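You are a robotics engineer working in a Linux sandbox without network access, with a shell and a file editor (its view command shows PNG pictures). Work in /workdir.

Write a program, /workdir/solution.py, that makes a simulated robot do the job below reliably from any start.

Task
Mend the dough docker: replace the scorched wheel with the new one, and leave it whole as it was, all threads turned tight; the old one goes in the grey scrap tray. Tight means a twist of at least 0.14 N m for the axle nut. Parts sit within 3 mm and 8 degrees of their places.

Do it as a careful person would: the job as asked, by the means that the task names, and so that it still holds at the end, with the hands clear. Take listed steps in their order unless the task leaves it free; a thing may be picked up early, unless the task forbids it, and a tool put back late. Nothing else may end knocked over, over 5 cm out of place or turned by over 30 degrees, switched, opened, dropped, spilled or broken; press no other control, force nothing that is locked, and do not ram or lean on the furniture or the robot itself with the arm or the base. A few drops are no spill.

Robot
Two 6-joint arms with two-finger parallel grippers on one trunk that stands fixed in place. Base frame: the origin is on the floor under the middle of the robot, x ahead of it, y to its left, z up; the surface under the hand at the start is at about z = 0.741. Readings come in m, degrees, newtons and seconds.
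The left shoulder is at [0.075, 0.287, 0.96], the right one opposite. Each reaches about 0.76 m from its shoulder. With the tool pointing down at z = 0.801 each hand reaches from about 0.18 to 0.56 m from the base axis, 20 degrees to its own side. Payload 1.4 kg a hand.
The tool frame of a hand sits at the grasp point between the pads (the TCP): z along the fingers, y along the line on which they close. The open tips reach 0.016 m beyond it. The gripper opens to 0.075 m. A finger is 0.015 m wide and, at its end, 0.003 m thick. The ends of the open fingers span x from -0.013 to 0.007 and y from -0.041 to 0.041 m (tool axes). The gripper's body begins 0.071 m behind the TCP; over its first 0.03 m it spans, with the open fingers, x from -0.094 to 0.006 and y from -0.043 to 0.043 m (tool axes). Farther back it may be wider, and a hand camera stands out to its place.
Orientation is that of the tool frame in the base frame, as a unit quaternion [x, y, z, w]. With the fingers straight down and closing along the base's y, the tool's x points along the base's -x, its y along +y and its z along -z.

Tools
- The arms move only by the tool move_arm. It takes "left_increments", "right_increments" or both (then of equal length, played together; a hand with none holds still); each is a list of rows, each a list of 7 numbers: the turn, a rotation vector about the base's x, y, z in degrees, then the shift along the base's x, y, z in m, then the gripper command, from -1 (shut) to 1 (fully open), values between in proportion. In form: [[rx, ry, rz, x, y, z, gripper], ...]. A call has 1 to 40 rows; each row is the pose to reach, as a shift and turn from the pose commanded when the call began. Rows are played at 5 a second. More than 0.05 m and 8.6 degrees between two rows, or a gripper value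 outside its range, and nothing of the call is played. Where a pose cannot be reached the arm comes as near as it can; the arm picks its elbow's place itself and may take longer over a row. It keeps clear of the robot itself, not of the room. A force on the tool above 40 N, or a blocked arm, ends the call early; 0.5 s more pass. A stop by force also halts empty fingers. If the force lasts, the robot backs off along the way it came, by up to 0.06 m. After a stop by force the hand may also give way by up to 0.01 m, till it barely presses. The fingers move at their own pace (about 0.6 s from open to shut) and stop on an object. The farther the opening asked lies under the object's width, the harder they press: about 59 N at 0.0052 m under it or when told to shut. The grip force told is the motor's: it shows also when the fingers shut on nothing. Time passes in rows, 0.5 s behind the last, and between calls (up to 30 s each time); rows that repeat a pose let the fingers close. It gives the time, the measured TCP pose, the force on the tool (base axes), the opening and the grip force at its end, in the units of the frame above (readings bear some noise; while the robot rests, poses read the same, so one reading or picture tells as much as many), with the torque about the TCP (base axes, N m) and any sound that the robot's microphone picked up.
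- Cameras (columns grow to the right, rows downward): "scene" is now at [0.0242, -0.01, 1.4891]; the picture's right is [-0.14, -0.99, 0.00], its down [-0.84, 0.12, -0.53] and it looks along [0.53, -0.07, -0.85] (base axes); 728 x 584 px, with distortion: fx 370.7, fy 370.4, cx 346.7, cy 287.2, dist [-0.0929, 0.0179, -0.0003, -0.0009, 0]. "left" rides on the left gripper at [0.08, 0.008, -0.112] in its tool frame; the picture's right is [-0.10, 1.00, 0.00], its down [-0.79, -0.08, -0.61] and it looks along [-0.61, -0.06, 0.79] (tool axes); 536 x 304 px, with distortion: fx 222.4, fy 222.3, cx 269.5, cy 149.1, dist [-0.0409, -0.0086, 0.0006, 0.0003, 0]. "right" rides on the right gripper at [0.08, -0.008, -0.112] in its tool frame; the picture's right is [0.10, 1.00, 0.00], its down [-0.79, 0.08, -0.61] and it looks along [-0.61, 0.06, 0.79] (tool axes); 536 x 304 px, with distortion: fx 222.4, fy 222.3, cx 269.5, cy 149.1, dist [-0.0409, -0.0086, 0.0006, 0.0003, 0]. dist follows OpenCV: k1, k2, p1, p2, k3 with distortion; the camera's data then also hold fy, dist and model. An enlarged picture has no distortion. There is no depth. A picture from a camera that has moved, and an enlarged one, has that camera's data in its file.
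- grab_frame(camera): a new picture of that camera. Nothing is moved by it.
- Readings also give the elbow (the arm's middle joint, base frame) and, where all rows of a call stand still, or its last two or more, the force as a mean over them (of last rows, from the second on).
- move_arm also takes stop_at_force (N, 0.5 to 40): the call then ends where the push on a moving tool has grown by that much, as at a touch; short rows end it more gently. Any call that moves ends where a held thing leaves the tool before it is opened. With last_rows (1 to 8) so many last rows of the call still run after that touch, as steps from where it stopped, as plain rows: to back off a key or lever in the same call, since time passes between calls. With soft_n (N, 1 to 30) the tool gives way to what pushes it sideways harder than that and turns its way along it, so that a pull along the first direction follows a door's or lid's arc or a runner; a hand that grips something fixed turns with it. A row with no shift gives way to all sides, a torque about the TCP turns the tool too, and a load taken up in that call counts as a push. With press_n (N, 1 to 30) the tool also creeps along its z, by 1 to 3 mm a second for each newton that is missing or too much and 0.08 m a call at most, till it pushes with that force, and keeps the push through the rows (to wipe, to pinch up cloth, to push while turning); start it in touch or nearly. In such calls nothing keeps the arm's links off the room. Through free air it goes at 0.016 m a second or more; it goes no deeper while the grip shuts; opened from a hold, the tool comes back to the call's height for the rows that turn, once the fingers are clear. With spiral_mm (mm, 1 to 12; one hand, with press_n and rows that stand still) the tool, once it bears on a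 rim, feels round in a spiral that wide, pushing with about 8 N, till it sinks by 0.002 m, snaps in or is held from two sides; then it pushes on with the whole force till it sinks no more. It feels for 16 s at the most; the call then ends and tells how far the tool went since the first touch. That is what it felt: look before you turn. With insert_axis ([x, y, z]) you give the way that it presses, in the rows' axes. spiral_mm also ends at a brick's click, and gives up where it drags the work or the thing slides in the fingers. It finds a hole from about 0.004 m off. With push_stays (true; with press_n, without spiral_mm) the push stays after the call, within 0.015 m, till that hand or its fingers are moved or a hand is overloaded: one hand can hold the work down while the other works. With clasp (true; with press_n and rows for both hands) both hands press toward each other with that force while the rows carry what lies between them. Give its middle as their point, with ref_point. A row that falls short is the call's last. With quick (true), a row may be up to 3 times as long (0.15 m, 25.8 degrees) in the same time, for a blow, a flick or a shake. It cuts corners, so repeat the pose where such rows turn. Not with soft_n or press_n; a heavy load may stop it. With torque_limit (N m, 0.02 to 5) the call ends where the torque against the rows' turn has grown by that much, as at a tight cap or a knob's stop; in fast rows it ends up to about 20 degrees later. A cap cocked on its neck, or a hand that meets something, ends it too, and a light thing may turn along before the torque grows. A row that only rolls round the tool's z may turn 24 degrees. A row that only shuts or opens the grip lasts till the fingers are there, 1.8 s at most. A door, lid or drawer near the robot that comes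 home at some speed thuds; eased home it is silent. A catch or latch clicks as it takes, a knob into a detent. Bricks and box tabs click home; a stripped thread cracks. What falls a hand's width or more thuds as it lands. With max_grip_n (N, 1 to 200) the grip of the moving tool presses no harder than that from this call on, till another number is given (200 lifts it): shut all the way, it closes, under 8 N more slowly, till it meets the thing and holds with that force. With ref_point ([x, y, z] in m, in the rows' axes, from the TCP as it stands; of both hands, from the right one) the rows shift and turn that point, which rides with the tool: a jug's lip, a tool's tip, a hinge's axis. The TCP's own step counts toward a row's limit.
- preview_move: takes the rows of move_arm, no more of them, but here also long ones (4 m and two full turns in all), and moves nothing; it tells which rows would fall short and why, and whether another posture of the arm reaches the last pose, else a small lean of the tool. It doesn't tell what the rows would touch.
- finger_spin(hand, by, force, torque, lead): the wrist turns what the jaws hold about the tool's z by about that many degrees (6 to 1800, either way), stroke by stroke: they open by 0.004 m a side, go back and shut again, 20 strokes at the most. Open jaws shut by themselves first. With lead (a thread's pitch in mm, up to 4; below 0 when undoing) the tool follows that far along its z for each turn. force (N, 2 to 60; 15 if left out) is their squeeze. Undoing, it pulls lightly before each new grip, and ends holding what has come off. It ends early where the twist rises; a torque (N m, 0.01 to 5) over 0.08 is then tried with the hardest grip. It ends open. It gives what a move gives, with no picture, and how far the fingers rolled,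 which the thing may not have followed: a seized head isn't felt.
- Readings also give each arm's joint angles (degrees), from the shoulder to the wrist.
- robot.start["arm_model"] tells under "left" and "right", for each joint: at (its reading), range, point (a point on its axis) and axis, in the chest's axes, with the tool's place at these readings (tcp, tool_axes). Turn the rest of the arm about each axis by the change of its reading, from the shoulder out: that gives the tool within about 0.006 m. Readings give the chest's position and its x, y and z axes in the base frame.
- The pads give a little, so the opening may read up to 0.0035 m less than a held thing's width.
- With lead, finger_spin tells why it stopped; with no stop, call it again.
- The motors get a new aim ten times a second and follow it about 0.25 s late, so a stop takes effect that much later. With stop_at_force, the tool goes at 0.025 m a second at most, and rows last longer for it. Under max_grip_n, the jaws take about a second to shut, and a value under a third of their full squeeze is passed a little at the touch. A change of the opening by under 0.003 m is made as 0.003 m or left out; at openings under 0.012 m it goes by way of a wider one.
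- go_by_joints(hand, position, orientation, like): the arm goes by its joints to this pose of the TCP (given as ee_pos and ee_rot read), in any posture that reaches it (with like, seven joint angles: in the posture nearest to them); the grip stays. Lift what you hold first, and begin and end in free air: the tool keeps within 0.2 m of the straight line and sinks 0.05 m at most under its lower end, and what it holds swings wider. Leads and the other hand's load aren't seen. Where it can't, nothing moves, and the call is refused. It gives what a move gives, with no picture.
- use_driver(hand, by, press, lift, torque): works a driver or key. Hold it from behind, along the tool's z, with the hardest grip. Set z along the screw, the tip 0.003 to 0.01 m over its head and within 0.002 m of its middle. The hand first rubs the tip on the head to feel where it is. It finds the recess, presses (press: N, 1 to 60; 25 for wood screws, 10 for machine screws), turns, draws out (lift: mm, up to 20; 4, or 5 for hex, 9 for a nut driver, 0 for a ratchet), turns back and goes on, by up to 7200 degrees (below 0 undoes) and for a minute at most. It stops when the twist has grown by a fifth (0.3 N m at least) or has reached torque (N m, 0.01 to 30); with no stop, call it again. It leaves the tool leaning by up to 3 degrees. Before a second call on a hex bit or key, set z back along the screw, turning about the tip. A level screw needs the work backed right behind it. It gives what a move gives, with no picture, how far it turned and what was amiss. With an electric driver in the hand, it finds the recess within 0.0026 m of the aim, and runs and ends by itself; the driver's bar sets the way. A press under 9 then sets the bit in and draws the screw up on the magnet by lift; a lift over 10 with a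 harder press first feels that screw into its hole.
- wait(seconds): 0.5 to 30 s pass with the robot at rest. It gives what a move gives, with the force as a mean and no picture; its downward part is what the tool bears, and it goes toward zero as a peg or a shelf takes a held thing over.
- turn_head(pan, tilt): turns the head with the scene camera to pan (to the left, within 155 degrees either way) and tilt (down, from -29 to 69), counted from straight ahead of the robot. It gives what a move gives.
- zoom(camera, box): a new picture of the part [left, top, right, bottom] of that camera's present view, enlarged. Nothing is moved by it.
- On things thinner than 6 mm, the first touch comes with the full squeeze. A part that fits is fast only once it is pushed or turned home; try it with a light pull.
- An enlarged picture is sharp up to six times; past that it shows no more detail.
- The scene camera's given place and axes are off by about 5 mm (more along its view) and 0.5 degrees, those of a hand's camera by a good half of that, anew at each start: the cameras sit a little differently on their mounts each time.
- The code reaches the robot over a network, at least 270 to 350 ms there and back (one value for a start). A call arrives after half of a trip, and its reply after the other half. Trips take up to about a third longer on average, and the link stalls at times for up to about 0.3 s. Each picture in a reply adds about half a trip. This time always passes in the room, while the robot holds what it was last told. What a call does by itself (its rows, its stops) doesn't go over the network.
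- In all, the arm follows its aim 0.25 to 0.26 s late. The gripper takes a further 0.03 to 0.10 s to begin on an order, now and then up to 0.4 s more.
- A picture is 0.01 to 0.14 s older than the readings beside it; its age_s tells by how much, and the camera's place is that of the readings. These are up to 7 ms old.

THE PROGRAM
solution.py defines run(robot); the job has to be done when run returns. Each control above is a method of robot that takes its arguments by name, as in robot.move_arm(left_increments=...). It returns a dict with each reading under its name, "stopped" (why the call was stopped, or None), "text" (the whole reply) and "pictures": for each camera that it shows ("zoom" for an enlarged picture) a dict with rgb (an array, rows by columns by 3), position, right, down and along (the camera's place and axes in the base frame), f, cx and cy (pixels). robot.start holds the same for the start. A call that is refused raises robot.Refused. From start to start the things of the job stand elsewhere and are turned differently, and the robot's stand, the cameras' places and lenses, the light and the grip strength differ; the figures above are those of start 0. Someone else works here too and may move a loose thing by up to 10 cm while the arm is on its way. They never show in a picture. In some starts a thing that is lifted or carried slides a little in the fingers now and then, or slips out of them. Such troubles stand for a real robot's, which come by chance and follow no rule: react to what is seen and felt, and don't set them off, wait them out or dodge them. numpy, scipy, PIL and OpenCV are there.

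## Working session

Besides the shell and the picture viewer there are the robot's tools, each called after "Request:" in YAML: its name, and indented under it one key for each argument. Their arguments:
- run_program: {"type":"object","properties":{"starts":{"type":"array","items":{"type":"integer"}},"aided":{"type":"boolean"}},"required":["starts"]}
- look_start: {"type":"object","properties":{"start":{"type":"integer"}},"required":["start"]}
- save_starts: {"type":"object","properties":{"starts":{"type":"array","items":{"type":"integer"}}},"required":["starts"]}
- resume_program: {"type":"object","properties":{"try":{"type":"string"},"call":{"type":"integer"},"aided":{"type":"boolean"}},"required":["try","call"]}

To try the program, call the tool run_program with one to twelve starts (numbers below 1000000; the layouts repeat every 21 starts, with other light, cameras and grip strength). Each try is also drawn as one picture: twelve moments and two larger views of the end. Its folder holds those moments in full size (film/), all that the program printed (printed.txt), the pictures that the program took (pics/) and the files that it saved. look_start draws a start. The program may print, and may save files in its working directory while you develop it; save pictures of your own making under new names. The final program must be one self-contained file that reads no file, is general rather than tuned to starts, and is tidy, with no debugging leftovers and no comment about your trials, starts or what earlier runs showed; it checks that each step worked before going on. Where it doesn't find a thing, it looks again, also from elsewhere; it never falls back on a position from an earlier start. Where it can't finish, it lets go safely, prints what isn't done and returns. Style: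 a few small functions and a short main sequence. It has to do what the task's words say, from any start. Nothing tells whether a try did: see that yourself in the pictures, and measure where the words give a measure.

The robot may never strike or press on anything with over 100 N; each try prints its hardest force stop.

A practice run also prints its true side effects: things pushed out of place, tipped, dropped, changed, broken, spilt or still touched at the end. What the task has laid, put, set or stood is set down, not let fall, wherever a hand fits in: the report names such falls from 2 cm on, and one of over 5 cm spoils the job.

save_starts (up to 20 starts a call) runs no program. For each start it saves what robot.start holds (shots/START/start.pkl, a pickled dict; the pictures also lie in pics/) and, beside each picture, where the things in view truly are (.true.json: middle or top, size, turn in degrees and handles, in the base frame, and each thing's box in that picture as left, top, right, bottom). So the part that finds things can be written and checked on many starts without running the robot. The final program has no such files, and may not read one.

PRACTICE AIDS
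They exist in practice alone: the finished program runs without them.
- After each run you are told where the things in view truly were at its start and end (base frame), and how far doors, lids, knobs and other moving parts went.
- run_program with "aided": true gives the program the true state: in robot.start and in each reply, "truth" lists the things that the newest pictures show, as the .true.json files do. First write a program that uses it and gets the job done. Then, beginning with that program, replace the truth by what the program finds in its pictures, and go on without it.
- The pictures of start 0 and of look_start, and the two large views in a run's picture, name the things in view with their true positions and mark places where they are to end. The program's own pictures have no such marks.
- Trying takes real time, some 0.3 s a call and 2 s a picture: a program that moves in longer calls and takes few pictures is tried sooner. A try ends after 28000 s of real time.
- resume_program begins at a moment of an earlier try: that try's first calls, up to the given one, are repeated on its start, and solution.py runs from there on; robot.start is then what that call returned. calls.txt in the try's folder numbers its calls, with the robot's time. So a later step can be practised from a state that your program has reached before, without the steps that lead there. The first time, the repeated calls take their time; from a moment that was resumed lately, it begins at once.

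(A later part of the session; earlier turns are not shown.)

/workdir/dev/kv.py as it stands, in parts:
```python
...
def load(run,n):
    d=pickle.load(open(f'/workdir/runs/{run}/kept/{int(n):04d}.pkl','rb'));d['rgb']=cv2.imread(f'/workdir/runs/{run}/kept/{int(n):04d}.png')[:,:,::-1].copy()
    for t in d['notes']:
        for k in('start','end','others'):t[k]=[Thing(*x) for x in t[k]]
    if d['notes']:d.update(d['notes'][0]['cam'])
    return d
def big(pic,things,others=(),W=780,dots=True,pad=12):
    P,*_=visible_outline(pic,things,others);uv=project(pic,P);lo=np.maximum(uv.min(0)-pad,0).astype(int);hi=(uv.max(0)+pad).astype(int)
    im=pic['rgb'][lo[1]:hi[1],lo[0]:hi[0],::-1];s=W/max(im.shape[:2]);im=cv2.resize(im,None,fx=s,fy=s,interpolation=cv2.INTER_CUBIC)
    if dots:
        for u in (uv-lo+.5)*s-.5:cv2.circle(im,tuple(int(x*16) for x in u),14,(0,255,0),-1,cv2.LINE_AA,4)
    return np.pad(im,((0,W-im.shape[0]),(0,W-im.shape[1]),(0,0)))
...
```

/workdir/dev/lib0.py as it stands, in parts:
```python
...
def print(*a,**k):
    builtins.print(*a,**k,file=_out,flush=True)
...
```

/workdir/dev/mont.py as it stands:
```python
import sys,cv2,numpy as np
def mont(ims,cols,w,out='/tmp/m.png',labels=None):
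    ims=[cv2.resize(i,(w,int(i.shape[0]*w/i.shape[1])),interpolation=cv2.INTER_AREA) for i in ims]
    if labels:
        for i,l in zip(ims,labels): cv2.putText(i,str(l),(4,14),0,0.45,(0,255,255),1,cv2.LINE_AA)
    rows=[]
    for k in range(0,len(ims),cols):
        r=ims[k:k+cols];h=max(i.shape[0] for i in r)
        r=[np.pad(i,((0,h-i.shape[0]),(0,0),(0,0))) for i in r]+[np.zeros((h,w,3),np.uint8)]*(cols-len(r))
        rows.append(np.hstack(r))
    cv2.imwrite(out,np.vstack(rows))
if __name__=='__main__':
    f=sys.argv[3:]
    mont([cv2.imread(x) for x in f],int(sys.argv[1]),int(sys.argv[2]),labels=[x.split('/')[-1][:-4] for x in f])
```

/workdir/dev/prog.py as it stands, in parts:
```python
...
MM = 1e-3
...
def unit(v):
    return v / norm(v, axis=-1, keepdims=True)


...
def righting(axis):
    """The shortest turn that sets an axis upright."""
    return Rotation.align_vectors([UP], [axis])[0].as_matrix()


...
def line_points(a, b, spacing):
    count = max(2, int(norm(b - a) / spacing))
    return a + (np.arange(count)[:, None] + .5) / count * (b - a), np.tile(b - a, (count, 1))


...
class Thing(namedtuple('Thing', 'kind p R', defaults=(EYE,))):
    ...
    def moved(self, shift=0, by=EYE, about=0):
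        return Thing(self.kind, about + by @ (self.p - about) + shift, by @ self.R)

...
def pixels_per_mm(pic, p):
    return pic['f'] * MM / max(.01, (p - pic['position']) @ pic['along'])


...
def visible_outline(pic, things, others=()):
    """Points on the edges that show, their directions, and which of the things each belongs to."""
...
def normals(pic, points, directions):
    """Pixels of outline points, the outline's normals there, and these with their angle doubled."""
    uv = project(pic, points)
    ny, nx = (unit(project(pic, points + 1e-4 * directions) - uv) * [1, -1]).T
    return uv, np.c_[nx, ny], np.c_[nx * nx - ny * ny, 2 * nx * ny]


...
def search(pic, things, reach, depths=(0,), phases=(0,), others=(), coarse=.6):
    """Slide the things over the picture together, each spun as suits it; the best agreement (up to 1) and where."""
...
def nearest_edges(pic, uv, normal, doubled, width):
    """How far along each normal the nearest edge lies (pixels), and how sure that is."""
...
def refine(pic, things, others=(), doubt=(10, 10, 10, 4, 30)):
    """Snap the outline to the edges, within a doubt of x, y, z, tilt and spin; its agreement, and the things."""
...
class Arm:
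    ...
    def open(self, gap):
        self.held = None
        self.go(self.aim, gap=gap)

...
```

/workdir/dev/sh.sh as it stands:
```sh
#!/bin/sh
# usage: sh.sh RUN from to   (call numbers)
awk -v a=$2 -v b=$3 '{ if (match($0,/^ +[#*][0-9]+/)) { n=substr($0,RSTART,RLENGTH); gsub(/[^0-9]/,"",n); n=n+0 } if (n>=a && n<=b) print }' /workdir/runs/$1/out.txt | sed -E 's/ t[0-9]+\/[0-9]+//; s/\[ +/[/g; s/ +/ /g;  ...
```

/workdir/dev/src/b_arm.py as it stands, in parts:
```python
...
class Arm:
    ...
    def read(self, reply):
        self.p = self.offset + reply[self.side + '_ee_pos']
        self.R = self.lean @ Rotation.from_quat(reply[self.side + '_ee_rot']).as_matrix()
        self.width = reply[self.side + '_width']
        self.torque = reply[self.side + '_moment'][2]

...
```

```bash
cd /workdir/dev; ./sh.sh 028_start51 126 132 200; echo; ./sh.sh 028_start57 176 190 230; echo; ./sh.sh 028_start61 238 258 170 | grep -v lean
```

```text
 *126 see_axle wheel score 0.49 fit 0.63 p [489.8 115.3 880.0] tilt [-0.0 -0.0] yaw 6
 lean [2.3 -1.4 0.0] p [489.8 115.2 880.0]
 *126 lift_over nut score 0.78 fit 0.80 p [489.8 115.2 904.8] tilt [0.1 -0.2] yaw 36
 *126 lift_over nut score 0.80 fit 0.80 p [489.8 115.2 904.8] tilt [-0.0 -0.3] yaw 36
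 lift 7.2
 #127 l shut_on p [484.5 117.7 912.9] lag [-0.1 -0.1 3.8] h-23 F [0.7 0.0 0.2] Mz -0.01 w 30.6 
 #128 l rise p [484.0 118.7 938.0] lag [0.4 -1.1 9.5] h-23 F [-1.4 0.0 -2.1] Mz 0.03 w 31.0 
 way way_to_park nut ('left', '[380.0 120.0 743.4]', 'swing 0', 30, '[25.0 30.0]')
 #130 l travel p [479.7 119.3 943.2] lag [0.0 0.0 0.0] h-23 F [-0.3 0.3 -0.7] Mz 0.00 w 0.0 ['stopped in row 1 (left hand): the held thing left the tool; the commanded pose is now the measured one']
PRINT Snag: the nut slipped out of the fingers.
 #131 l open p [479.5 119.2 943.2] lag [0.2 0.1 0.0] h-23 F [0.4 0.2 -0.5] Mz 0.01 w 16.0 
 #132 l travel p [482.8 118.0 940.9] lag [1.7 -0.6 -1.6] h-23 F [-0.7 0.5 -0.6] Mz -0.02 w 48.0 

 #177 l settle p [313.6 244.8 785.1] lag [0.5 -0.3 -1.3] h-38 F [-0.7 0.0 0.9] Mz -0.04 w 52.0 
 #178 l lower p [313.9 244.6 780.7] lag [0.7 -0.3 -0.9] h-38 F [-0.9 -0.4 1.1] Mz 0.00 w 52.0 
 #179 l lower p [314.8 244.5 777.8] lag [-0.0 -0.3 -0.9] h-38 F [1.3 1.1 -1.6] Mz -0.02 w 52.0 
 #180 l lower p [314.4 244.6 773.4] lag [-0.4 -0.3 -0.5] h-38 F [0.9 0.8 -1.1] Mz 0.00 w 52.0 
 #181 l lower p [313.4 245.0 769.7] lag [0.3 -0.8 -0.8] h-38 F [0.2 -0.7 1.7] Mz 0.00 w 52.0 
 #182 l lower p [311.9 244.2 766.4] lag [2.5 -0.4 -1.5] h-37 F [-2.5 1.3 6.7] Mz -0.12 w 52.0 
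 #183 l lower p [311.9 244.0 766.2] lag [4.7 0.1 -5.3] h-37 F [-5.9 3.3 10.0] Mz -0.18 w 52.0 
 #184 l lower p [312.3 244.3 765.7] lag [6.5 0.3 -8.8] h-37 F [-12.9 5.3 27.1] Mz -0.22 w 52.0 
 #185 l open p [313.6 246.0 766.5] lag [0.0 0.0 0.0] h-37 F [-3.1 0.9 7.1] Mz -0.05 w 64.6 ['stops so far: 1, the hardest at 42 N', 'stopped in row 1 (left hand): the force on the tool passed its limit at 42 N (the readings are fr
PRINT Snag: the left arm was stopped on its way.
 #186 l rise p [314.3 246.0 957.5] lag [-0.7 0.0 2.9] h-37 F [-0.8 0.1 -1.0] Mz 0.02 w 68.2 ['stops so far: 1, the hardest at 42 N']
 #187 l travel p [413.9 308.2 959.4] lag [1.8 2.6 1.0] h1 F [-3.4 -0.6 -2.5] Mz -0.06 w 68.2 ['stops so far: 1, the hardest at 42 N']
 #188 l travel p [415.9 308.2 954.4] lag [-0.2 2.6 -2.1] h1 F [-0.4 0.1 0.7] Mz -0.01 w 68.2 ['stops so far: 1, the hardest at 42 N']
 *189 see_axle spacer score 0.62 fit 0.69 p [421.6 312.7 881.4] tilt [0.0 -0.1] yaw 44
 *189 see_axle spacer score 0.36 fit 0.36 p [421.5 312.7 881.4] tilt [-0.1 -0.1] yaw 44
 *189 see_axle spacer score 0.34 fit 0.36 p [421.5 312.7 881.4] tilt [-0.1 -0.1] yaw 50
 lean [3.2 -0.4 0.0] p [421.7 312.6 881.4]
 lift None
 #190 l rise p [415.2 308.2 958.4] lag [0.5 2.6 2.4] h1 F [-1.6 -0.1 -2.2] Mz -0.01 w 68.2 ['stops so far: 1, the hardest at 42 N']

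 #238 l travel p [432.9 248.3 951.7] lag [-0.0 1.9 0.2] h-8 F [-1.8 0.2 -0.1] Mz 0.06 w 38.8 
 #239 l travel p [433.1 248.6 946.7] lag [-0.2 1.6 -2.4] h-8 F [0.9 -0.3 -0.2] Mz -0.02 w 38.8 
 *240 see_axle wheel score 0.32 fit 0.48 p [448.5 244.2 835.0] tilt [-1.4 2.4] yaw 36
 *240 see_axle wheel score 0.43 fit 0.48 p [448.5 244.2 835.0] tilt [-1.4 2.4] yaw 36
 *240 see_axle wheel score 0.50 fit 0.62 p [448.2 244.2 835.4] tilt [-1.6 2.5] yaw 36
 *240 lift_over spacer score 0.79 fit 0.82 p [445.1 249.0 846.8] tilt [-1.9 -0.8] yaw 36
 *240 lift_over spacer score 0.75 fit 0.83 p [445.1 248.8 846.8] tilt [-1.8 0.2] yaw 36
 lift 0.01
 #241 l settle p [437.3 249.6 867.2] lag [0.2 0.5 -2.0] h-8 F [0.2 -1.0 -0.2] Mz 0.00 w 38.8 
 #242 l lower p [437.7 249.5 862.3] lag [-0.1 1.0 -1.1] h-8 F [1.5 0.1 0.7] Mz 0.00 w 38.8 
 #243 l lower p [437.3 250.3 860.3] lag [0.1 0.8 -2.2] h-8 F [-2.4 0.5 1.3] Mz -0.02 w 38.8 
 #244 l lower p [438.3 250.7 859.7] lag [-0.8 0.2 -3.6] h-8 F [-1.6 0.6 1.7] Mz 0.01 w 38.8 
 #245 l settle p [438.1 249.2 859.7] lag [-1.4 1.1 -3.6] h-8 F [-3.8 0.6 0.7] Mz -0.03 w 38.8 
 #246 l settle p [438.4 249.8 860.2] lag [-2.4 1.3 -4.1] h-8 F [1.6 -0.3 1.3] Mz -0.01 w 38.8 
 #247 l shut_on p [439.0 251.0 859.6] lag [-3.0 0.1 -3.5] h-8 F [0.1 1.1 2.1] Mz -0.01 w 33.6 
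 #248 l open p [438.4 250.7 858.9] lag [-2.4 0.4 -2.8] h-8 F [-0.4 0.2 -0.9] Mz -0.02 w 38.8 
PRINT Snag: the fingers missed the spacer.
 #249 l travel p [438.5 250.8 937.7] lag [-1.0 -0.7 4.7] h-8 F [-1.2 0.6 -0.4] Mz 0.04 w 38.8 
 *250 see_axle wheel score 0.40 fit 0.49 p [446.3 249.7 833.7] tilt [-0.7 -0.0] yaw 36
 *250 see_axle wheel score 0.42 fit 0.49 p [446.2 249.8 833.7] tilt [-0.6 -0.0] yaw 36
 *250 see_axle wheel score 0.55 fit 0.62 p [446.0 249.8 834.0] tilt [-0.6 0.0] yaw 36
 *250 see_axle wheel score 0.56 fit 0.62 p [446.1 249.8 833.9] tilt [-0.6 -0.0] yaw 36
 *250 lift_over spacer score 0.78 fit 0.83 p [444.9 249.1 846.2] tilt [-1.4 0.5] yaw 36
 *250 lift_over spacer score 0.79 fit 0.82 p [444.9 249.2 846.2] tilt [-1.6 0.1] yaw 36
 lift 0.51
 #251 l settle p [438.7 249.9 866.8] lag [-1.3 0.9 -2.2] h-8 F [2.6 -0.1 0.4] Mz -0.05 w 38.8 
 #252 l lower p [437.4 250.9 861.8] lag [-1.3 0.7 -1.2] h-8 F [0.2 -0.4 0.0] Mz 0.02 w 38.8 
 #253 l lower p [437.9 251.0 860.1] lag [-1.9 0.5 -2.7] h-8 F [-0.3 -0.6 0.1] Mz 0.00 w 38.8 
 #254 l lower p [437.7 251.0 858.6] lag [-2.2 0.2 -3.2] h-8 F [0.2 0.3 0.5] Mz 0.01 w 38.8 
 #255 l shut_on p [439.1 250.8 859.3] lag [-3.6 0.4 -3.9] h-8 F [-0.8 0.0 2.1] Mz -0.01 w 33.6 
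 #256 l open p [439.0 250.6 858.5] lag [-3.5 0.6 -3.1] h-8 F [-0.4 0.8 0.3] Mz 0.04 w 38.8 
PRINT Snag: the fingers missed the spacer.
 #257 l travel p [436.8 250.2 937.4] lag [0.6 0.6 3.9] h-8 F [-0.1 0.9 -2.2] Mz 0.04 w 38.8 
 *258 see_axle wheel score 0.39 fit 0.47 p [445.5 248.7 832.9] tilt [-0.3 0.2] yaw 36
 *258 see_axle wheel score 0.41 fit 0.47 p [445.5 248.7 832.8] tilt [-0.3 0.2] yaw 36
 *258 see_axle wheel score 0.55 fit 0.60 p [442.5 249.2 836.7] tilt [0.4 0.0] yaw 36
 *258 see_axle wheel score 0.55 fit 0.61 p [442.5 249.2 836.7] tilt [0.4 0.0] yaw 36
 *258 lift_over spacer score 0.77 fit 0.81 p [443.3 249.2 848.8] tilt [-1.7 -2.1] yaw 36
 *258 lift_over spacer score 0.71 fit 0.81 p [443.2 249.0 848.6] tilt [-1.2 -1.0] yaw 36
 lift 0.13
```

```bash
cd /workdir/dev; cat > t23.py <<'E'
from kv import *
def share(pic,things,others):
    w=.5*pixels_per_mm(pic,things[0].p);P,D,_=visible_outline(pic,things,others);uv,nm,db=normals(pic,P,D);o,s=nearest_edges(pic,uv,nm,db,w)
    return np.mean((s>.25)&(abs(o)<max(.8,1.3*max(.5,.25*w)))),np.mean(s)
if __name__=='__main__':
  ims=[]
  for n in (240,250,258):
    p=load('028_start61',n);t=[t for t in p['notes'] if t['who']=='see_axle'][-1];p.update(t['cam']);v=unit(t['end'][0].p-p['position'])
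    for d in(-9,-6,-3,0,3,6):
        s,th=search(p,[x.moved(v*d*MM) for x in t['end']],.001,others=t['others'])
        f,th=refine(p,th,t['others']);print(n,d,'%.3f'%s,th[0].p*1e3,'m %.3f share %.2f sure %.3f'%(f,*share(p,th,t['others'])))
        if n==250 and d in(-6,0):ims.append(big(p,th,t['others'],W=900))
  print(pixels_per_mm(p,th[0].p));mont([i[:,:600] for i in ims],2,600)
E
python3 t23.py
```

```text
240 -9 0.426 [448.1 244.2 835.4] m 0.622 share 0.59 sure 0.605
240 -6 0.475 [448.1 244.2 835.4] m 0.624 share 0.59 sure 0.603
240 -3 0.529 [448.2 244.2 835.3] m 0.624 share 0.59 sure 0.600
240 0 0.569 [448.2 244.2 835.3] m 0.623 share 0.59 sure 0.602
240 3 0.551 [448.2 244.2 835.3] m 0.623 share 0.59 sure 0.602
240 6 0.525 [448.2 244.2 835.3] m 0.623 share 0.58 sure 0.602
250 -9 0.478 [443.8 250.1 837.1] m 0.613 share 0.44 sure 0.558
250 -6 0.511 [443.7 250.1 837.1] m 0.611 share 0.44 sure 0.561
250 -3 0.542 [446.1 249.8 834.0] m 0.618 share 0.48 sure 0.538
250 0 0.565 [446.1 249.8 833.9] m 0.617 share 0.48 sure 0.536
250 3 0.540 [446.1 249.8 833.9] m 0.617 share 0.48 sure 0.536
250 6 0.484 [446.2 249.8 833.8] m 0.617 share 0.47 sure 0.536
258 -9 0.395 [442.5 249.2 836.7] m 0.605 share 0.51 sure 0.574
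258 -6 0.438 [442.5 249.2 836.7] m 0.605 share 0.51 sure 0.575
258 -3 0.499 [442.5 249.2 836.7] m 0.605 share 0.51 sure 0.576
258 0 0.551 [442.5 249.2 836.6] m 0.605 share 0.52 sure 0.580
258 3 0.553 [443.5 249.0 835.3] m 0.609 share 0.49 sure 0.557
258 6 0.531 [443.5 249.0 835.5] m 0.610 share 0.51 sure 0.575
2.8206798134578834
```

View /tmp/m.png

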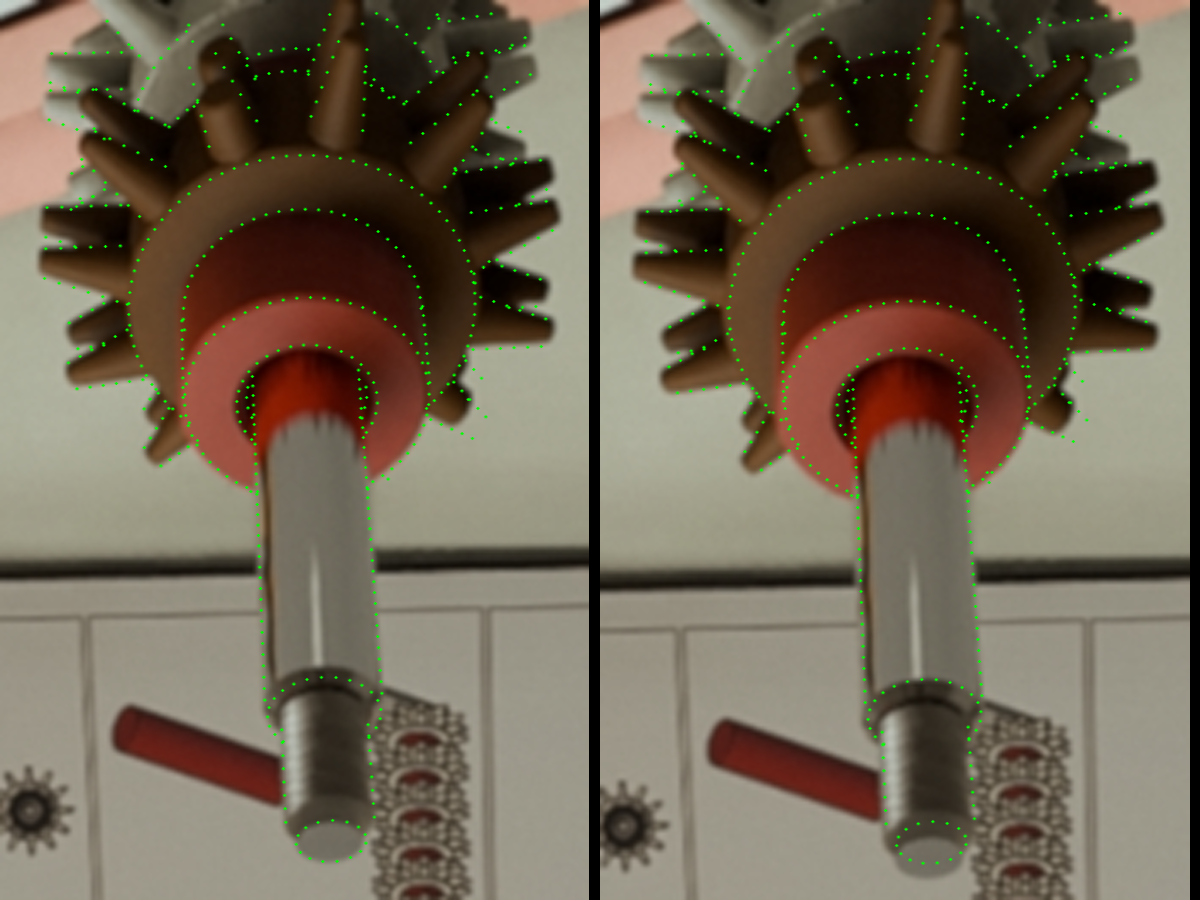

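```bash
cd /workdir/dev; ./sh.sh 028_start61 288 297 330 | grep -v "lean\|lower" | tail -9; echo; ./sh.sh 028_start41 324 327 330 ; echo; ./sh.sh 028_start50 503 526 135 | grep -v "lean\|preview"
```

```text
 #291 l travel p [506.7 -45.6 950.6] lag [-0.5 0.6 -0.1] h-37 F [-4.2 4.3 -1.7] Mz -0.01 w 52.2 
 #292 l travel p [545.9 -67.8 808.5] lag [0.3 -1.2 0.9] h-37 F [-3.4 3.2 0.0] Mz 0.02 w 52.2 
 *293 see_tray tray score 0.76 fit 0.73 p [568.6 -79.1 747.8] tilt [-0.2 2.0] yaw 97
 #294 l settle p [556.2 -69.6 796.6] lag [0.0 0.0 0.0] h-37 F [0.3 0.4 0.5] Mz 0.04 w 52.2 ['left hand out of reach, approached as far as the arm can: row 3 (row 3: the arm is stretched; short by 0.006 m and 0.0 degrees)']
PRINT Snag: the left arm was stopped on its way.
 way way_into_tray wheel ('left', '[566.8 -64.2 747.9]', 'swing 0', 30, '[10.9 7.4]')
 #296 l travel p [558.1 -57.7 801.5] lag [2.7 -2.1 8.3] h-36 F [3.0 -3.1 -1.0] Mz 0.09 w 52.2 
 *297 see_tray tray score 0.69 fit 0.56 p [580.7 -81.5 745.6] tilt [0.9 0.2] yaw 100
 way way_into_tray wheel ('left', '[583.3 -96.3 755.9]', 'swing -30', 46, '[9.5 30.0]')

 *324 see_tray tray score 0.95 fit 0.91 p [664.4 -123.9 740.3] tilt [-0.1 -0.3] yaw -105
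 #325 r settle p [644.3 -133.3 784.6] lag [-2.5 -1.2 -4.5] h-9 F [-2.2 0.4 1.2] Mz 0.01 w 51.0 
 #326 r lower p [643.0 -133.5 782.3] lag [0.0 0.0 0.0] h-9 F [-1.4 -0.2 0.5] Mz 0.00 w 51.0 ['right hand out of reach, approached as far as the arm can: row 1 (row 1: the arm is stretched; short by 0.004 m and 1.0 degrees)']
PRINT Snag: the right arm was stopped on its way.
 way way_into_tray wheel ('right', '[676.0 -126.9 762.5]', 'swing 12', 38, '[9.5 30.0]')

 *503 see_loose nut score 0.82 fit 0.85 p [443.4 381.7 756.2] tilt [0.7 0.7] yaw 17
 looks axle nut True face [42.0 36.0 30.0] rel -1.05 -1.06 -1.14
 #504 l settle p [438.8 380.5 773.3] lag [-0.4 0.6 0.8] h12 F [-0.2 -0.7 0.2] Mz 0.04 w 49.6 
 #505 l lower p [439.1 382.0 770.0] lag [-1.1 -0.2 0.1] h13 F [2.9 0.3 -1.0] Mz -0.02 w 49.6 
 #506 l lower p [438.5 380.3 768.0] lag [-1.2 0.6 0.1] h12 F [-1.7 -0.4 0.6] Mz 0.00 w 49.6 
 #507 l shut_on p [438.2 380.6 767.2] lag [-0.9 0.3 0.9] h12 F [-0.1 0.6 2.4] Mz -0.01 w 30.6 
 #508 l rise p [436.5 380.5 790.2] lag [0.8 0.4 6.1] h12 F [-0.4 -0.3 -0.8] Mz 0.02 w 30.6 
 #509 l rise p [436.8 378.5 953.3] lag [0.5 2.4 5.8] h12 F [0.7 0.6 -2.2] Mz -0.06 w 30.6 
 #510 l travel p [446.1 272.7 953.5] lag [3.5 -1.2 5.6] h-4 F [-4.0 0.0 -1.5] Mz -0.06 w 30.6 
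 #511 l travel p [448.8 272.4 945.5] lag [0.8 -0.9 1.9] h-4 F [1.4 0.8 1.5] Mz -0.04 w 30.6 
 *512 see_held nut score 0.72 fit 0.71 p [454.6 272.1 934.1] tilt [-0.3 -0.1] yaw 1
 *513 see_axle wheel score 0.49 fit 0.60 p [456.5 271.5 891.7] tilt [-0.6 -0.6] yaw -114
 *513 see_axle wheel score 0.53 fit 0.60 p [456.4 271.5 891.7] tilt [-0.6 -0.6] yaw -114
 #514 l lower p [450.2 271.8 940.8] lag [0.7 -1.5 2.2] h-4 F [-2.1 -0.4 0.1] Mz 0.00 w 30.6 
 #515 l lower p [449.9 269.9 938.3] lag [0.9 -0.0 0.7] h-5 F [-1.3 0.7 -0.9] Mz -0.04 w 30.6 
 #516 l lower p [450.8 270.4 935.4] lag [0.1 1.0 -0.4] h-4 F [0.9 0.7 1.5] Mz 0.01 w 30.6 
 #517 l lower p [454.3 271.6 935.2] lag [-4.1 0.8 -4.2] h-4 F [1.1 -0.4 4.1] Mz -0.04 w 30.6 
 #518 l lower p [454.1 271.6 935.0] lag [-8.2 0.6 -8.0] h-4 F [0.8 0.0 3.9] Mz 0.05 w 30.6 
 #519 l slide_on p [453.8 270.5 935.2] lag [-7.9 1.7 -8.2] h-4 F [-0.2 0.0 4.0] Mz -0.02 w 30.6 
 #520 l lower p [454.3 271.3 935.0] lag [-12.1 1.8 -12.0] h-4 F [2.0 0.6 7.2] Mz 0.00 w 30.6 
 #521 l slide_on p [454.0 270.9 935.2] lag [-11.8 2.2 -12.2] h-4 F [1.1 0.2 5.4] Mz 0.00 w 30.6 
 #522 l lower p [453.9 271.4 934.9] lag [-15.7 2.2 -15.9] h-4 F [-0.2 -0.4 6.6] Mz 0.01 w 30.6 
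 #523 l slide_on p [454.4 271.1 935.1] lag [-16.2 2.5 -16.1] h-4 F [-0.3 -0.3 6.2] Mz -0.02 w 30.6 
 #524 l lower p [454.4 270.8 934.8] lag [-20.5 3.2 -19.8] h-4 F [1.0 -0.2 8.3] Mz -0.06 w 30.6 
 #525 l rise p [433.5 272.6 954.3] lag [0.4 1.4 4.8] h-4 F [-0.3 0.4 -0.7] Mz -0.04 w 30.6 
PRINT Snag: the nut caught on the axle.
 #526 l travel p [449.9 271.9 947.7] lag [0.1 -0.5 0.2] h-4 F [3.5 -0.5 1.5] Mz 0.03 w 30.6 
```

```bash
cd /workdir/dev; for r in ../runs/02[1568]_*; do c=$(grep -o "#[0-9]* l slide_on" $r/out.txt | cut -d' ' -f1 | tr '\n' ' '); [ -n "$c" ] && echo $(basename $r) $c; done; cat > t24.py <<'E'
from kv import *
import prog,glob,os,collections
from multiprocessing import Pool
old=prog.edges
def lin(pic, blur):
    blur = round(max(.8, float(blur)), 1)
    if ('lin', blur) not in pic:
        rgb=pic['rgb'].astype(np.float32)
        image = cv2.GaussianBlur(rgb, (0, 0), blur)
        gain=blur/16/np.sqrt(cv2.GaussianBlur(rgb,(0,0),8+2*blur)+4)
        gx, gy = (cv2.Sobel(image, -1, dx, 1 - dx) * gain for dx in (1, 0))
        xx, yy, xy = (gx * gx).sum(2), (gy * gy).sum(2), (gx * gy).sum(2)
        pic['lin', blur] = np.dstack([xx - yy, 2 * xy, xx + yy])
    return pic['lin', blur]
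def cases(run):
    for f in sorted(glob.glob(f'/workdir/runs/{run}/kept/*.pkl')):
        d=pickle.load(open(f,'rb'))
        if d['notes'] and d['notes'][0]['who'] in('see_axle','see_held','see_loose'):
            p=load(run,d['n']);t=max((t for t in p['notes'] if t['who']==p['notes'][0]['who']),key=lambda t:t['fit']);p.update(t['cam'])
            if t['fit']>.55:yield p,t
def job(run):
    out=[]
    for p,t in cases(run):
        if t['who']=='see_axle' and t['others'][0].kind=='nut' and len(t['end'])==4 and p['n']%4:continue
        v=unit(t['end'][0].p-p['position']);q=dict(p,rgb=cv2.GaussianBlur(p['rgb'],(0,0),1.2));r=[]
        for e in(old,lin):
            prog.edges=e
            for pic in(p,q):r.append((refine(pic,t['end'],t['others'])[1][0].p-t['end'][0].p)@v*1e3)
        out.append(((t['who'],t['end'][0].kind,len(t['end'])),r))
    return out
if __name__=='__main__':
    D=collections.defaultdict(list)
    for o in Pool(2).map(job,['028_start%d'%n for n in(43,44,46,50,51,53)]):
        for k,r in o:D[k].append(r)
    np.set_printoptions(precision=2)
    for k,r in sorted(D.items()):
        r=np.array(r);x=np.c_[r[:,0],r[:,1]-r[:,0],r[:,2]-r[:,0],r[:,3]-r[:,2]];print(k,len(r),'again/sqrt blur/lin/lin blur',x.mean(0),x.std(0))
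E
time python3 t24.py
```

```text
021_start14 #466
021_start19 #556
021_start5 #597
025_start32 #491
028_start43 #397
028_start50 #419 #519 #521 #523
('see_axle', 'nut', 5) 7 again/sqrt blur/lin/lin blur [0.02 0.31 0.02 0.15] [0.06 0.48 0.19 0.17]
('see_axle', 'spacer', 5) 31 again/sqrt blur/lin/lin blur [-0.04  0.58 -0.21 -0.04] [0.06 0.54 0.21 0.39]
('see_axle', 'spacer', 6) 37 again/sqrt blur/lin/lin blur [ 0.01 -0.00 -0.02 -0.04] [0.11 0.41 0.18 0.26]
('see_axle', 'wheel', 4) 21 again/sqrt blur/lin/lin blur [-0.01 -0.02 -0.01 -0.07] [0.01 0.43 0.07 0.27]
('see_axle', 'wheel', 5) 32 again/sqrt blur/lin/lin blur [-0.02 -0.19 -0.00 -0.14] [0.05 0.45 0.12 0.36]
('see_axle', 'wheel', 6) 27 again/sqrt blur/lin/lin blur [-0.11  0.53 -0.08 -0.09] [0.55 0.52 0.31 0.43]
('see_axle', 'wheel', 7) 3 again/sqrt blur/lin/lin blur [-0.00 -0.26 -0.15 -0.06] [0.01 0.31 0.29 0.02]
('see_held', 'nut', 1) 10 again/sqrt blur/lin/lin blur [-0.03  0.20 -0.17 -0.04] [0.02 0.08 0.06 0.07]
('see_held', 'spacer', 1) 21 again/sqrt blur/lin/lin blur [-0.11  0.31 -0.27  0.05] [0.06 0.11 0.13 0.07]
('see_held', 'wheel', 1) 31 again/sqrt blur/lin/lin blur [-0.03  0.29 -0.08  0.15] [0.03 0.06 0.06 0.04]
('see_loose', 'nut', 1) 12 again/sqrt blur/lin/lin blur [-0.00  0.66 -0.06  0.30] [0.02 0.28 0.09 0.21]
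('see_loose', 'spacer', 1) 24 again/sqrt blur/lin/lin blur [-0.00  1.20 -0.44  0.23] [0.03 0.28 0.25 0.09]
('see_loose', 'wheel', 1) 40 again/sqrt blur/lin/lin blur [-0.05  0.01  0.20  0.37] [0.06 0.60 0.33 0.42]
real	1m6.983s
user	2m5.875s
sys	0m2.010s
```

```bash
cd /workdir/dev; cat > t25.py <<'E'
from t24 import *
for run in sys.argv[1:]:
    o=[]
    for p,t in cases(run):
        ax=[x for x in t['end'] if x.kind=='axle']
        if not ax:continue
        f=[x for x in t['others'] if x.kind=='finger'];tcp=(f[0].p+f[1].p)/2
        top=tcp+righting(ax[0].R[:,2])@(ax[0].p-tcp);o.append((p['n'],*(top*1e3),(ax[0].p-t['end'][0].p)[2]*1e3,len(t['others'])))
    o=np.array(o);print(run);m=np.median(o,0)
    print('n ',' '.join('%4d'%x for x in o[:,0]));print('L ',' '.join('%3d%s'%(x,' h'[int(h)-2]) for x,h in o[:,4:6]))
    for k in(1,2,3):print('xyz'[k-1]+' ',' '.join('%4.1f'%x for x in o[:,k]-m[k]))
E
python3 t25.py 028_start61 028_start50 028_start44 028_start43
```

```text
028_start61
n   167  192  216  240  250  258  282  350  353  379  396  399  423  438  440  442  444  446  467  482  486  504  519  534  562  566
L   34   46   58   70   70   70   81   81h  81h  81   70h  70h  70   58h  58h  58h  58h  58h  58   46h  46h  46   34h  34   22h  22h
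x  -0.5  0.2 -3.0  1.6  1.5 -0.2  1.5  0.6  0.7  0.7  0.9  0.8  0.7 -0.3 -0.1 -0.0  0.2  0.0 -0.1 -0.4  0.1 -1.6 -0.6 -0.8 -1.1 -0.9
y  -0.6 -0.2 -0.6 -0.7 -0.1 -0.5  0.7  0.1  1.1  1.1  0.4  0.1  0.1 -0.3 -0.3 -0.4 -0.3 -0.3  0.6 -0.5 -0.4  0.7  1.3  1.9  0.5  0.3
z   0.4 -0.2  0.5 -1.4 -2.5  0.4 -1.0 -0.3  0.1  0.5  0.3 -0.3  0.2  0.1 -0.1 -0.1 -0.4 -0.2  0.6 -0.2 -0.5  0.8 -0.2  0.6  0.7  0.3
028_start50
n   177  203  228  253  280  318  322  349  366  390  406  409  430  431  447  465  479  483  498  513  528
L   34   46   58   70   81   81h  81h  81   70h  70   58h  58h  58   46   46h  46   34h  34h  34   22h  22h
x  -0.8 -0.6 -1.2 -0.2  0.6 -0.4 -0.4  0.4  0.1  2.4  1.2  0.4 -0.5  0.0  0.9 -0.4 -2.1 -1.1  0.2  0.4  0.6
y  -0.2 -0.2  0.9 -0.5  0.5  2.7  1.8  0.8  0.3  1.9 -0.1 -0.4  1.2  0.7  0.7 -0.8 -0.6 -0.3 -1.0 -1.1  0.0
z   0.2 -0.2  0.5 -0.4 -0.5  0.5  0.4  0.0 -0.1 -1.6  0.2 -0.4  0.9  0.7  1.2  0.1  0.2 -0.5 -1.6 -1.5 -0.7
028_start44
n   133  158  182  183  184  209  233  312  316  319  345  362  366  367  371  397  413  417  438  439  456  459  461  480  495  510  525
L   34   46   58   46   58   70   81   81h  81h  81h  81   70h  70h  70h  70h  70   58h  58h  58   46   46h  46h  46h  46   34h  34   22h
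x  -1.0 -0.7 -1.8 -1.0 -1.4  1.2  1.0  0.2  1.1  1.1 -1.0 -0.6 -0.6 -0.6  0.7  0.1  0.5  0.5 -1.1 -1.2  0.2  0.0  0.2  0.4  0.6 -0.7 -1.0
y  -1.2 -1.5  0.6  0.1  0.5  0.3 -1.0 -1.7  0.0  0.5 -0.9 -1.2  0.5  0.4  1.1 -2.0  1.0  1.2 -0.7 -0.4  0.8  1.6  1.4 -0.7 -1.4 -0.3 -1.4
z   0.2 -0.5  0.3 -0.3 -0.0 -1.2 -1.8 -0.3  0.0 -0.2  0.5  0.6  1.2  0.6 -0.8 -0.7 -0.3 -0.0  1.0  1.2  0.5  1.3  1.1 -0.3 -0.5  0.9  1.2
028_start43
n   165  192  216  242  267  337  340  367  383  384  387  415  430  453  470  474  493  517  533  549  553
L   34   46   58   70   81   81h  81h  81   70h  70h  70h  70   58h  58   46h  46h  46   34h  34   22h  22h
x   0.7  0.0  0.4 -0.2  2.0  0.3  0.4 -0.8  1.3  0.9  0.8  0.0 -0.5 -1.4 -0.2  0.5 -1.4 -0.8 -0.8 -0.0 -0.7
y   1.0 -0.4  0.8 -0.9 -0.1 -0.3  0.1 -0.9  2.9  3.5  3.8  1.7 -0.6 -0.3  0.9  1.1 -0.6 -0.9  0.0  1.1 -0.3
z  -0.3 -0.1  0.1 -0.8 -0.8  0.6  0.7  0.1 -0.6 -0.1  0.2  0.0  0.1 -0.3  0.1 -0.4 -0.2 -1.1  0.5  0.0  0.2
```

```bash
cd /workdir/dev; cat > t26.py <<'E'
from t24 import *
S0=dict(prog.SHAPES)
def variant(v):
    prog.edges=lin if 'l' in v else old
    prog.SHAPES.update(S0)
    if 't' in v:prog.SHAPES['axle']=S0['axle']._replace(rings=S0['axle'].rings+[S0['axle'].rings[0]]*3)
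    if 's' in v:
        tips=[[(26.9*np.cos(a)-s*np.sin(a),26.9*np.sin(a)+s*np.cos(a),z+w) for s,w in[(0,1.2),(1.2,0),(0,-1.2),(-1.2,0),(0,1.2)]] for a in np.arange(12)*np.pi/6 for z in(-3,3)]
        prog.SHAPES['wheel']=S0['wheel']._replace(lines=tips)
V=sys.argv[1:]
def job(run):
    out=[]
    for p,t in cases(run):
        if not any(x.kind=='axle' for x in t['end']):continue
        f=[x for x in t['others'] if x.kind=='finger'];tcp=(f[0].p+f[1].p)/2;r=[]
        for v in V:
            variant(v);q={k:x for k,x in p.items() if isinstance(k,str)}
            s,th=search(q,t['end'],.003,np.linspace(-.006,.008,5),others=t['others'])
            fit,th=refine(q,th,t['others']);ax=[x for x in th if x.kind=='axle'][0]
            r.append([*(tcp+righting(ax.R[:,2])@(ax.p-tcp))*1e3,fit])
        out.append(r)
    return np.array(out)
if __name__=='__main__':
    R=Pool(2).map(job,['028_start%d'%n for n in(43,44,46,50,51,53,61,59,45,48)])
    np.set_printoptions(precision=2)
    for i,v in enumerate(V):
        d=np.vstack([r[:,i]-np.median(r[:,i],0) for r in R]);b=np.vstack([r[:,i]-r[:,0] for r in R])
        print(v,len(d),'std',d.std(0)[:3],'n>1.3',(abs(d[:,2])>1.3).sum(),'worst',np.sort(d[:,2])[[0,1,2,-1]],'bias',b.mean(0),'minfit %.2f'%min(r[:,i,3].min() for r in R))
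E
time python3 t26.py o l t lt lts
```

```text
o 228 std [0.97 1.04 0.65] n>1.3 15 worst [-2.56 -2.17 -1.88  1.78] bias [0.00 0.00 0.00 0.00] minfit 0.55
l 228 std [0.93 1.03 0.62] n>1.3 14 worst [-2.43 -1.85 -1.74  1.86] bias [-0.07  0.02  0.07 -0.00] minfit 0.54
t 228 std [0.99 1.08 0.68] n>1.3 15 worst [-2.16 -1.92 -1.70  2.26] bias [ 0.09 -0.05 -0.08 -0.01] minfit 0.51
lt 228 std [0.97 1.05 0.63] n>1.3 14 worst [-1.81 -1.49 -1.48  1.98] bias [ 0.01 -0.03 -0.02 -0.01] minfit 0.51
lts 228 std [0.75 1.03 0.52] n>1.3 6 worst [-1.87 -1.50 -1.49  2.24] bias [-0.30  0.08  0.16 -0.19] minfit 0.29
real	2m12.961s
user	3m46.759s
sys	0m2.481s
```

```bash
cd /workdir/dev; python3 - <<'E'
s=open('t26.py').read()
a=s.index("    if 's' in v:");b=s.index("V=sys.argv")
s=s[:a]+'''    prog.cone_points=cp0
    if 's' in v:
        extra,count=map(float,v.split('s')[1].split(','))
        def cp(a,b,ra,rb,eye):
            r=cp0(a,b,ra,rb,eye)
            if r and ra>rb:
                a,b=np.array(a,float),np.array(b,float);axis=unit(b-a);along=(eye-b)@axis;across=unit(eye-b-along*axis)
                end=b+extra*axis-np.sign(along)*rb*across;side=np.cross(axis,across)*.3
                r=r+[line_points(end-side,end+side,.599/count)]
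            return r
        prog.cone_points=cp
cp0=prog.cone_points
'''+s[b:]
open('t26.py','w').write(s)
E
time python3 t26.py l ls0,3 ls0.2,3 lts0.2,3 s0.2,3 ls0.2,5
```

```text
l 228 std [0.93 1.03 0.62] n>1.3 14 worst [-2.43 -1.85 -1.74  1.86] bias [0.00 0.00 0.00 0.00] minfit 0.54
ls0,3 228 std [0.81 1.02 0.54] n>1.3 6 worst [-1.79 -1.71 -1.35  1.51] bias [ 0.21 -0.10 -0.08 -0.04] minfit 0.50
ls0.2,3 228 std [0.95 1.01 0.58] n>1.3 8 worst [-2.05 -1.59 -1.53  1.52] bias [ 0.57 -0.23 -0.42 -0.03] minfit 0.49
lts0.2,3 228 std [0.96 1.02 0.60] n>1.3 10 worst [-2.10 -1.65 -1.58  1.60] bias [ 0.63 -0.28 -0.44 -0.04] minfit 0.48
s0.2,3 228 std [0.96 1.03 0.61] n>1.3 11 worst [-2.38 -1.86 -1.73  1.73] bias [ 0.64 -0.25 -0.47 -0.03] minfit 0.50
ls0.2,5 228 std [0.88 1.04 0.56] n>1.3 5 worst [-1.96 -1.49 -1.49  1.60] bias [ 0.88 -0.34 -0.61 -0.05] minfit 0.48
real	2m48.813s
user	4m51.962s
sys	0m2.569s
```

```bash
cd /workdir/dev; time python3 t26.py o ls-0.15,2 ls-0.15,3 s-0.15,2 ls-0.3,2 lts-0.15,2
```

```text
o 228 std [0.97 1.04 0.65] n>1.3 15 worst [-2.56 -2.17 -1.88  1.78] bias [0.00 0.00 0.00 0.00] minfit 0.55
ls-0.15,2 228 std [0.84 1.00 0.55] n>1.3 7 worst [-1.82 -1.78 -1.65  1.68] bias [-0.20  0.04  0.23 -0.04] minfit 0.50
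ls-0.15,3 228 std [0.81 1.02 0.54] n>1.3 7 worst [-1.79 -1.70 -1.65  1.66] bias [-0.23  0.06  0.30 -0.05] minfit 0.49
s-0.15,2 228 std [0.83 1.01 0.56] n>1.3 9 worst [-2.09 -1.68 -1.64  1.61] bias [-0.19  0.05  0.22 -0.03] minfit 0.51
ls-0.3,2 228 std [0.89 1.02 0.60] n>1.3 11 worst [-2.82 -2.19 -1.61  1.57] bias [-0.39  0.14  0.35 -0.04] minfit 0.50
lts-0.15,2 228 std [0.81 1.01 0.54] n>1.3 8 worst [-1.84 -1.73 -1.47  1.72] bias [-0.17  0.02  0.15 -0.04] minfit 0.47
real	2m41.315s
user	4m41.262s
sys	0m1.454s
```

```bash
cd /workdir/runs; f(){ grep -E "^ +(\*|lift)" $1/out.txt | grep -B$3 -m1 "lift $2\$" | sed -E 's/ +/ /g' | cut -c1-100; echo; }; f 028_start45 4.5 7; f 028_start59 5.57 7; f 028_start50 8.11 7
```

```text
 *714 lift_over nut score 0.41 fit 0.79 p [500.0 112.6 900.2] tilt [-0.1 0.1] yaw -15
 *714 lift_over nut score 0.80 fit 0.79 p [500.0 112.7 900.2] tilt [-0.1 0.0] yaw -15
 *714 lift_over nut score 0.62 fit 0.80 p [500.0 112.7 900.2] tilt [-0.1 -0.0] yaw -15
 lift 4.01
 *732 see_axle wheel score 0.49 fit 0.63 p [499.1 113.5 880.0] tilt [0.4 0.5] yaw 5
 *732 lift_over nut score 0.77 fit 0.77 p [499.1 113.3 902.1] tilt [-0.1 -0.5] yaw 20
 *732 lift_over nut score 0.75 fit 0.76 p [499.2 113.3 902.1] tilt [-0.2 -0.7] yaw 20
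 lift 4.5

 *701 lift_over nut score 0.60 fit 0.76 p [535.6 234.6 917.6] tilt [ 0.1 -0.2] yaw -11
 *701 lift_over nut score 0.79 fit 0.76 p [535.6 234.7 917.6] tilt [ 0.0 -0.3] yaw -10
 *701 lift_over nut score 0.57 fit 0.77 p [535.7 234.7 917.6] tilt [-0.0 -0.4] yaw -10
 lift 3.74
 *719 see_axle wheel score 0.48 fit 0.68 p [536.8 234.3 895.1] tilt [-0.2 0.1] yaw -37
 *719 lift_over nut score 0.81 fit 0.81 p [536.6 234.2 918.2] tilt [ 0.0 -0.4] yaw -16
 *719 lift_over nut score 0.82 fit 0.81 p [536.6 234.1 918.2] tilt [ 0.1 -0.3] yaw -15
 lift 5.57

 *135 lift_over nut score 0.77 fit 0.84 p [456.0 273.3 917.6] tilt [ 0.1 -0.1] yaw 10
 *135 lift_over nut score 0.83 fit 0.86 p [456.0 273.3 917.6] tilt [ 0.1 -0.2] yaw 46
 lift 7.76
 *145 see_axle wheel score 0.47 fit 0.63 p [455.7 273.4 892.1] tilt [-0.1 -0.1] yaw 10
 *145 lift_over nut score 0.49 fit 0.84 p [455.6 273.6 917.8] tilt [ 0.2 -0.3] yaw 43
 *145 lift_over nut score 0.82 fit 0.84 p [455.6 273.7 917.8] tilt [ 0.2 -0.4] yaw 44
 *145 lift_over nut score 0.74 fit 0.84 p [455.6 273.5 917.8] tilt [ 0.2 -0.2] yaw 44
 lift 8.11
```

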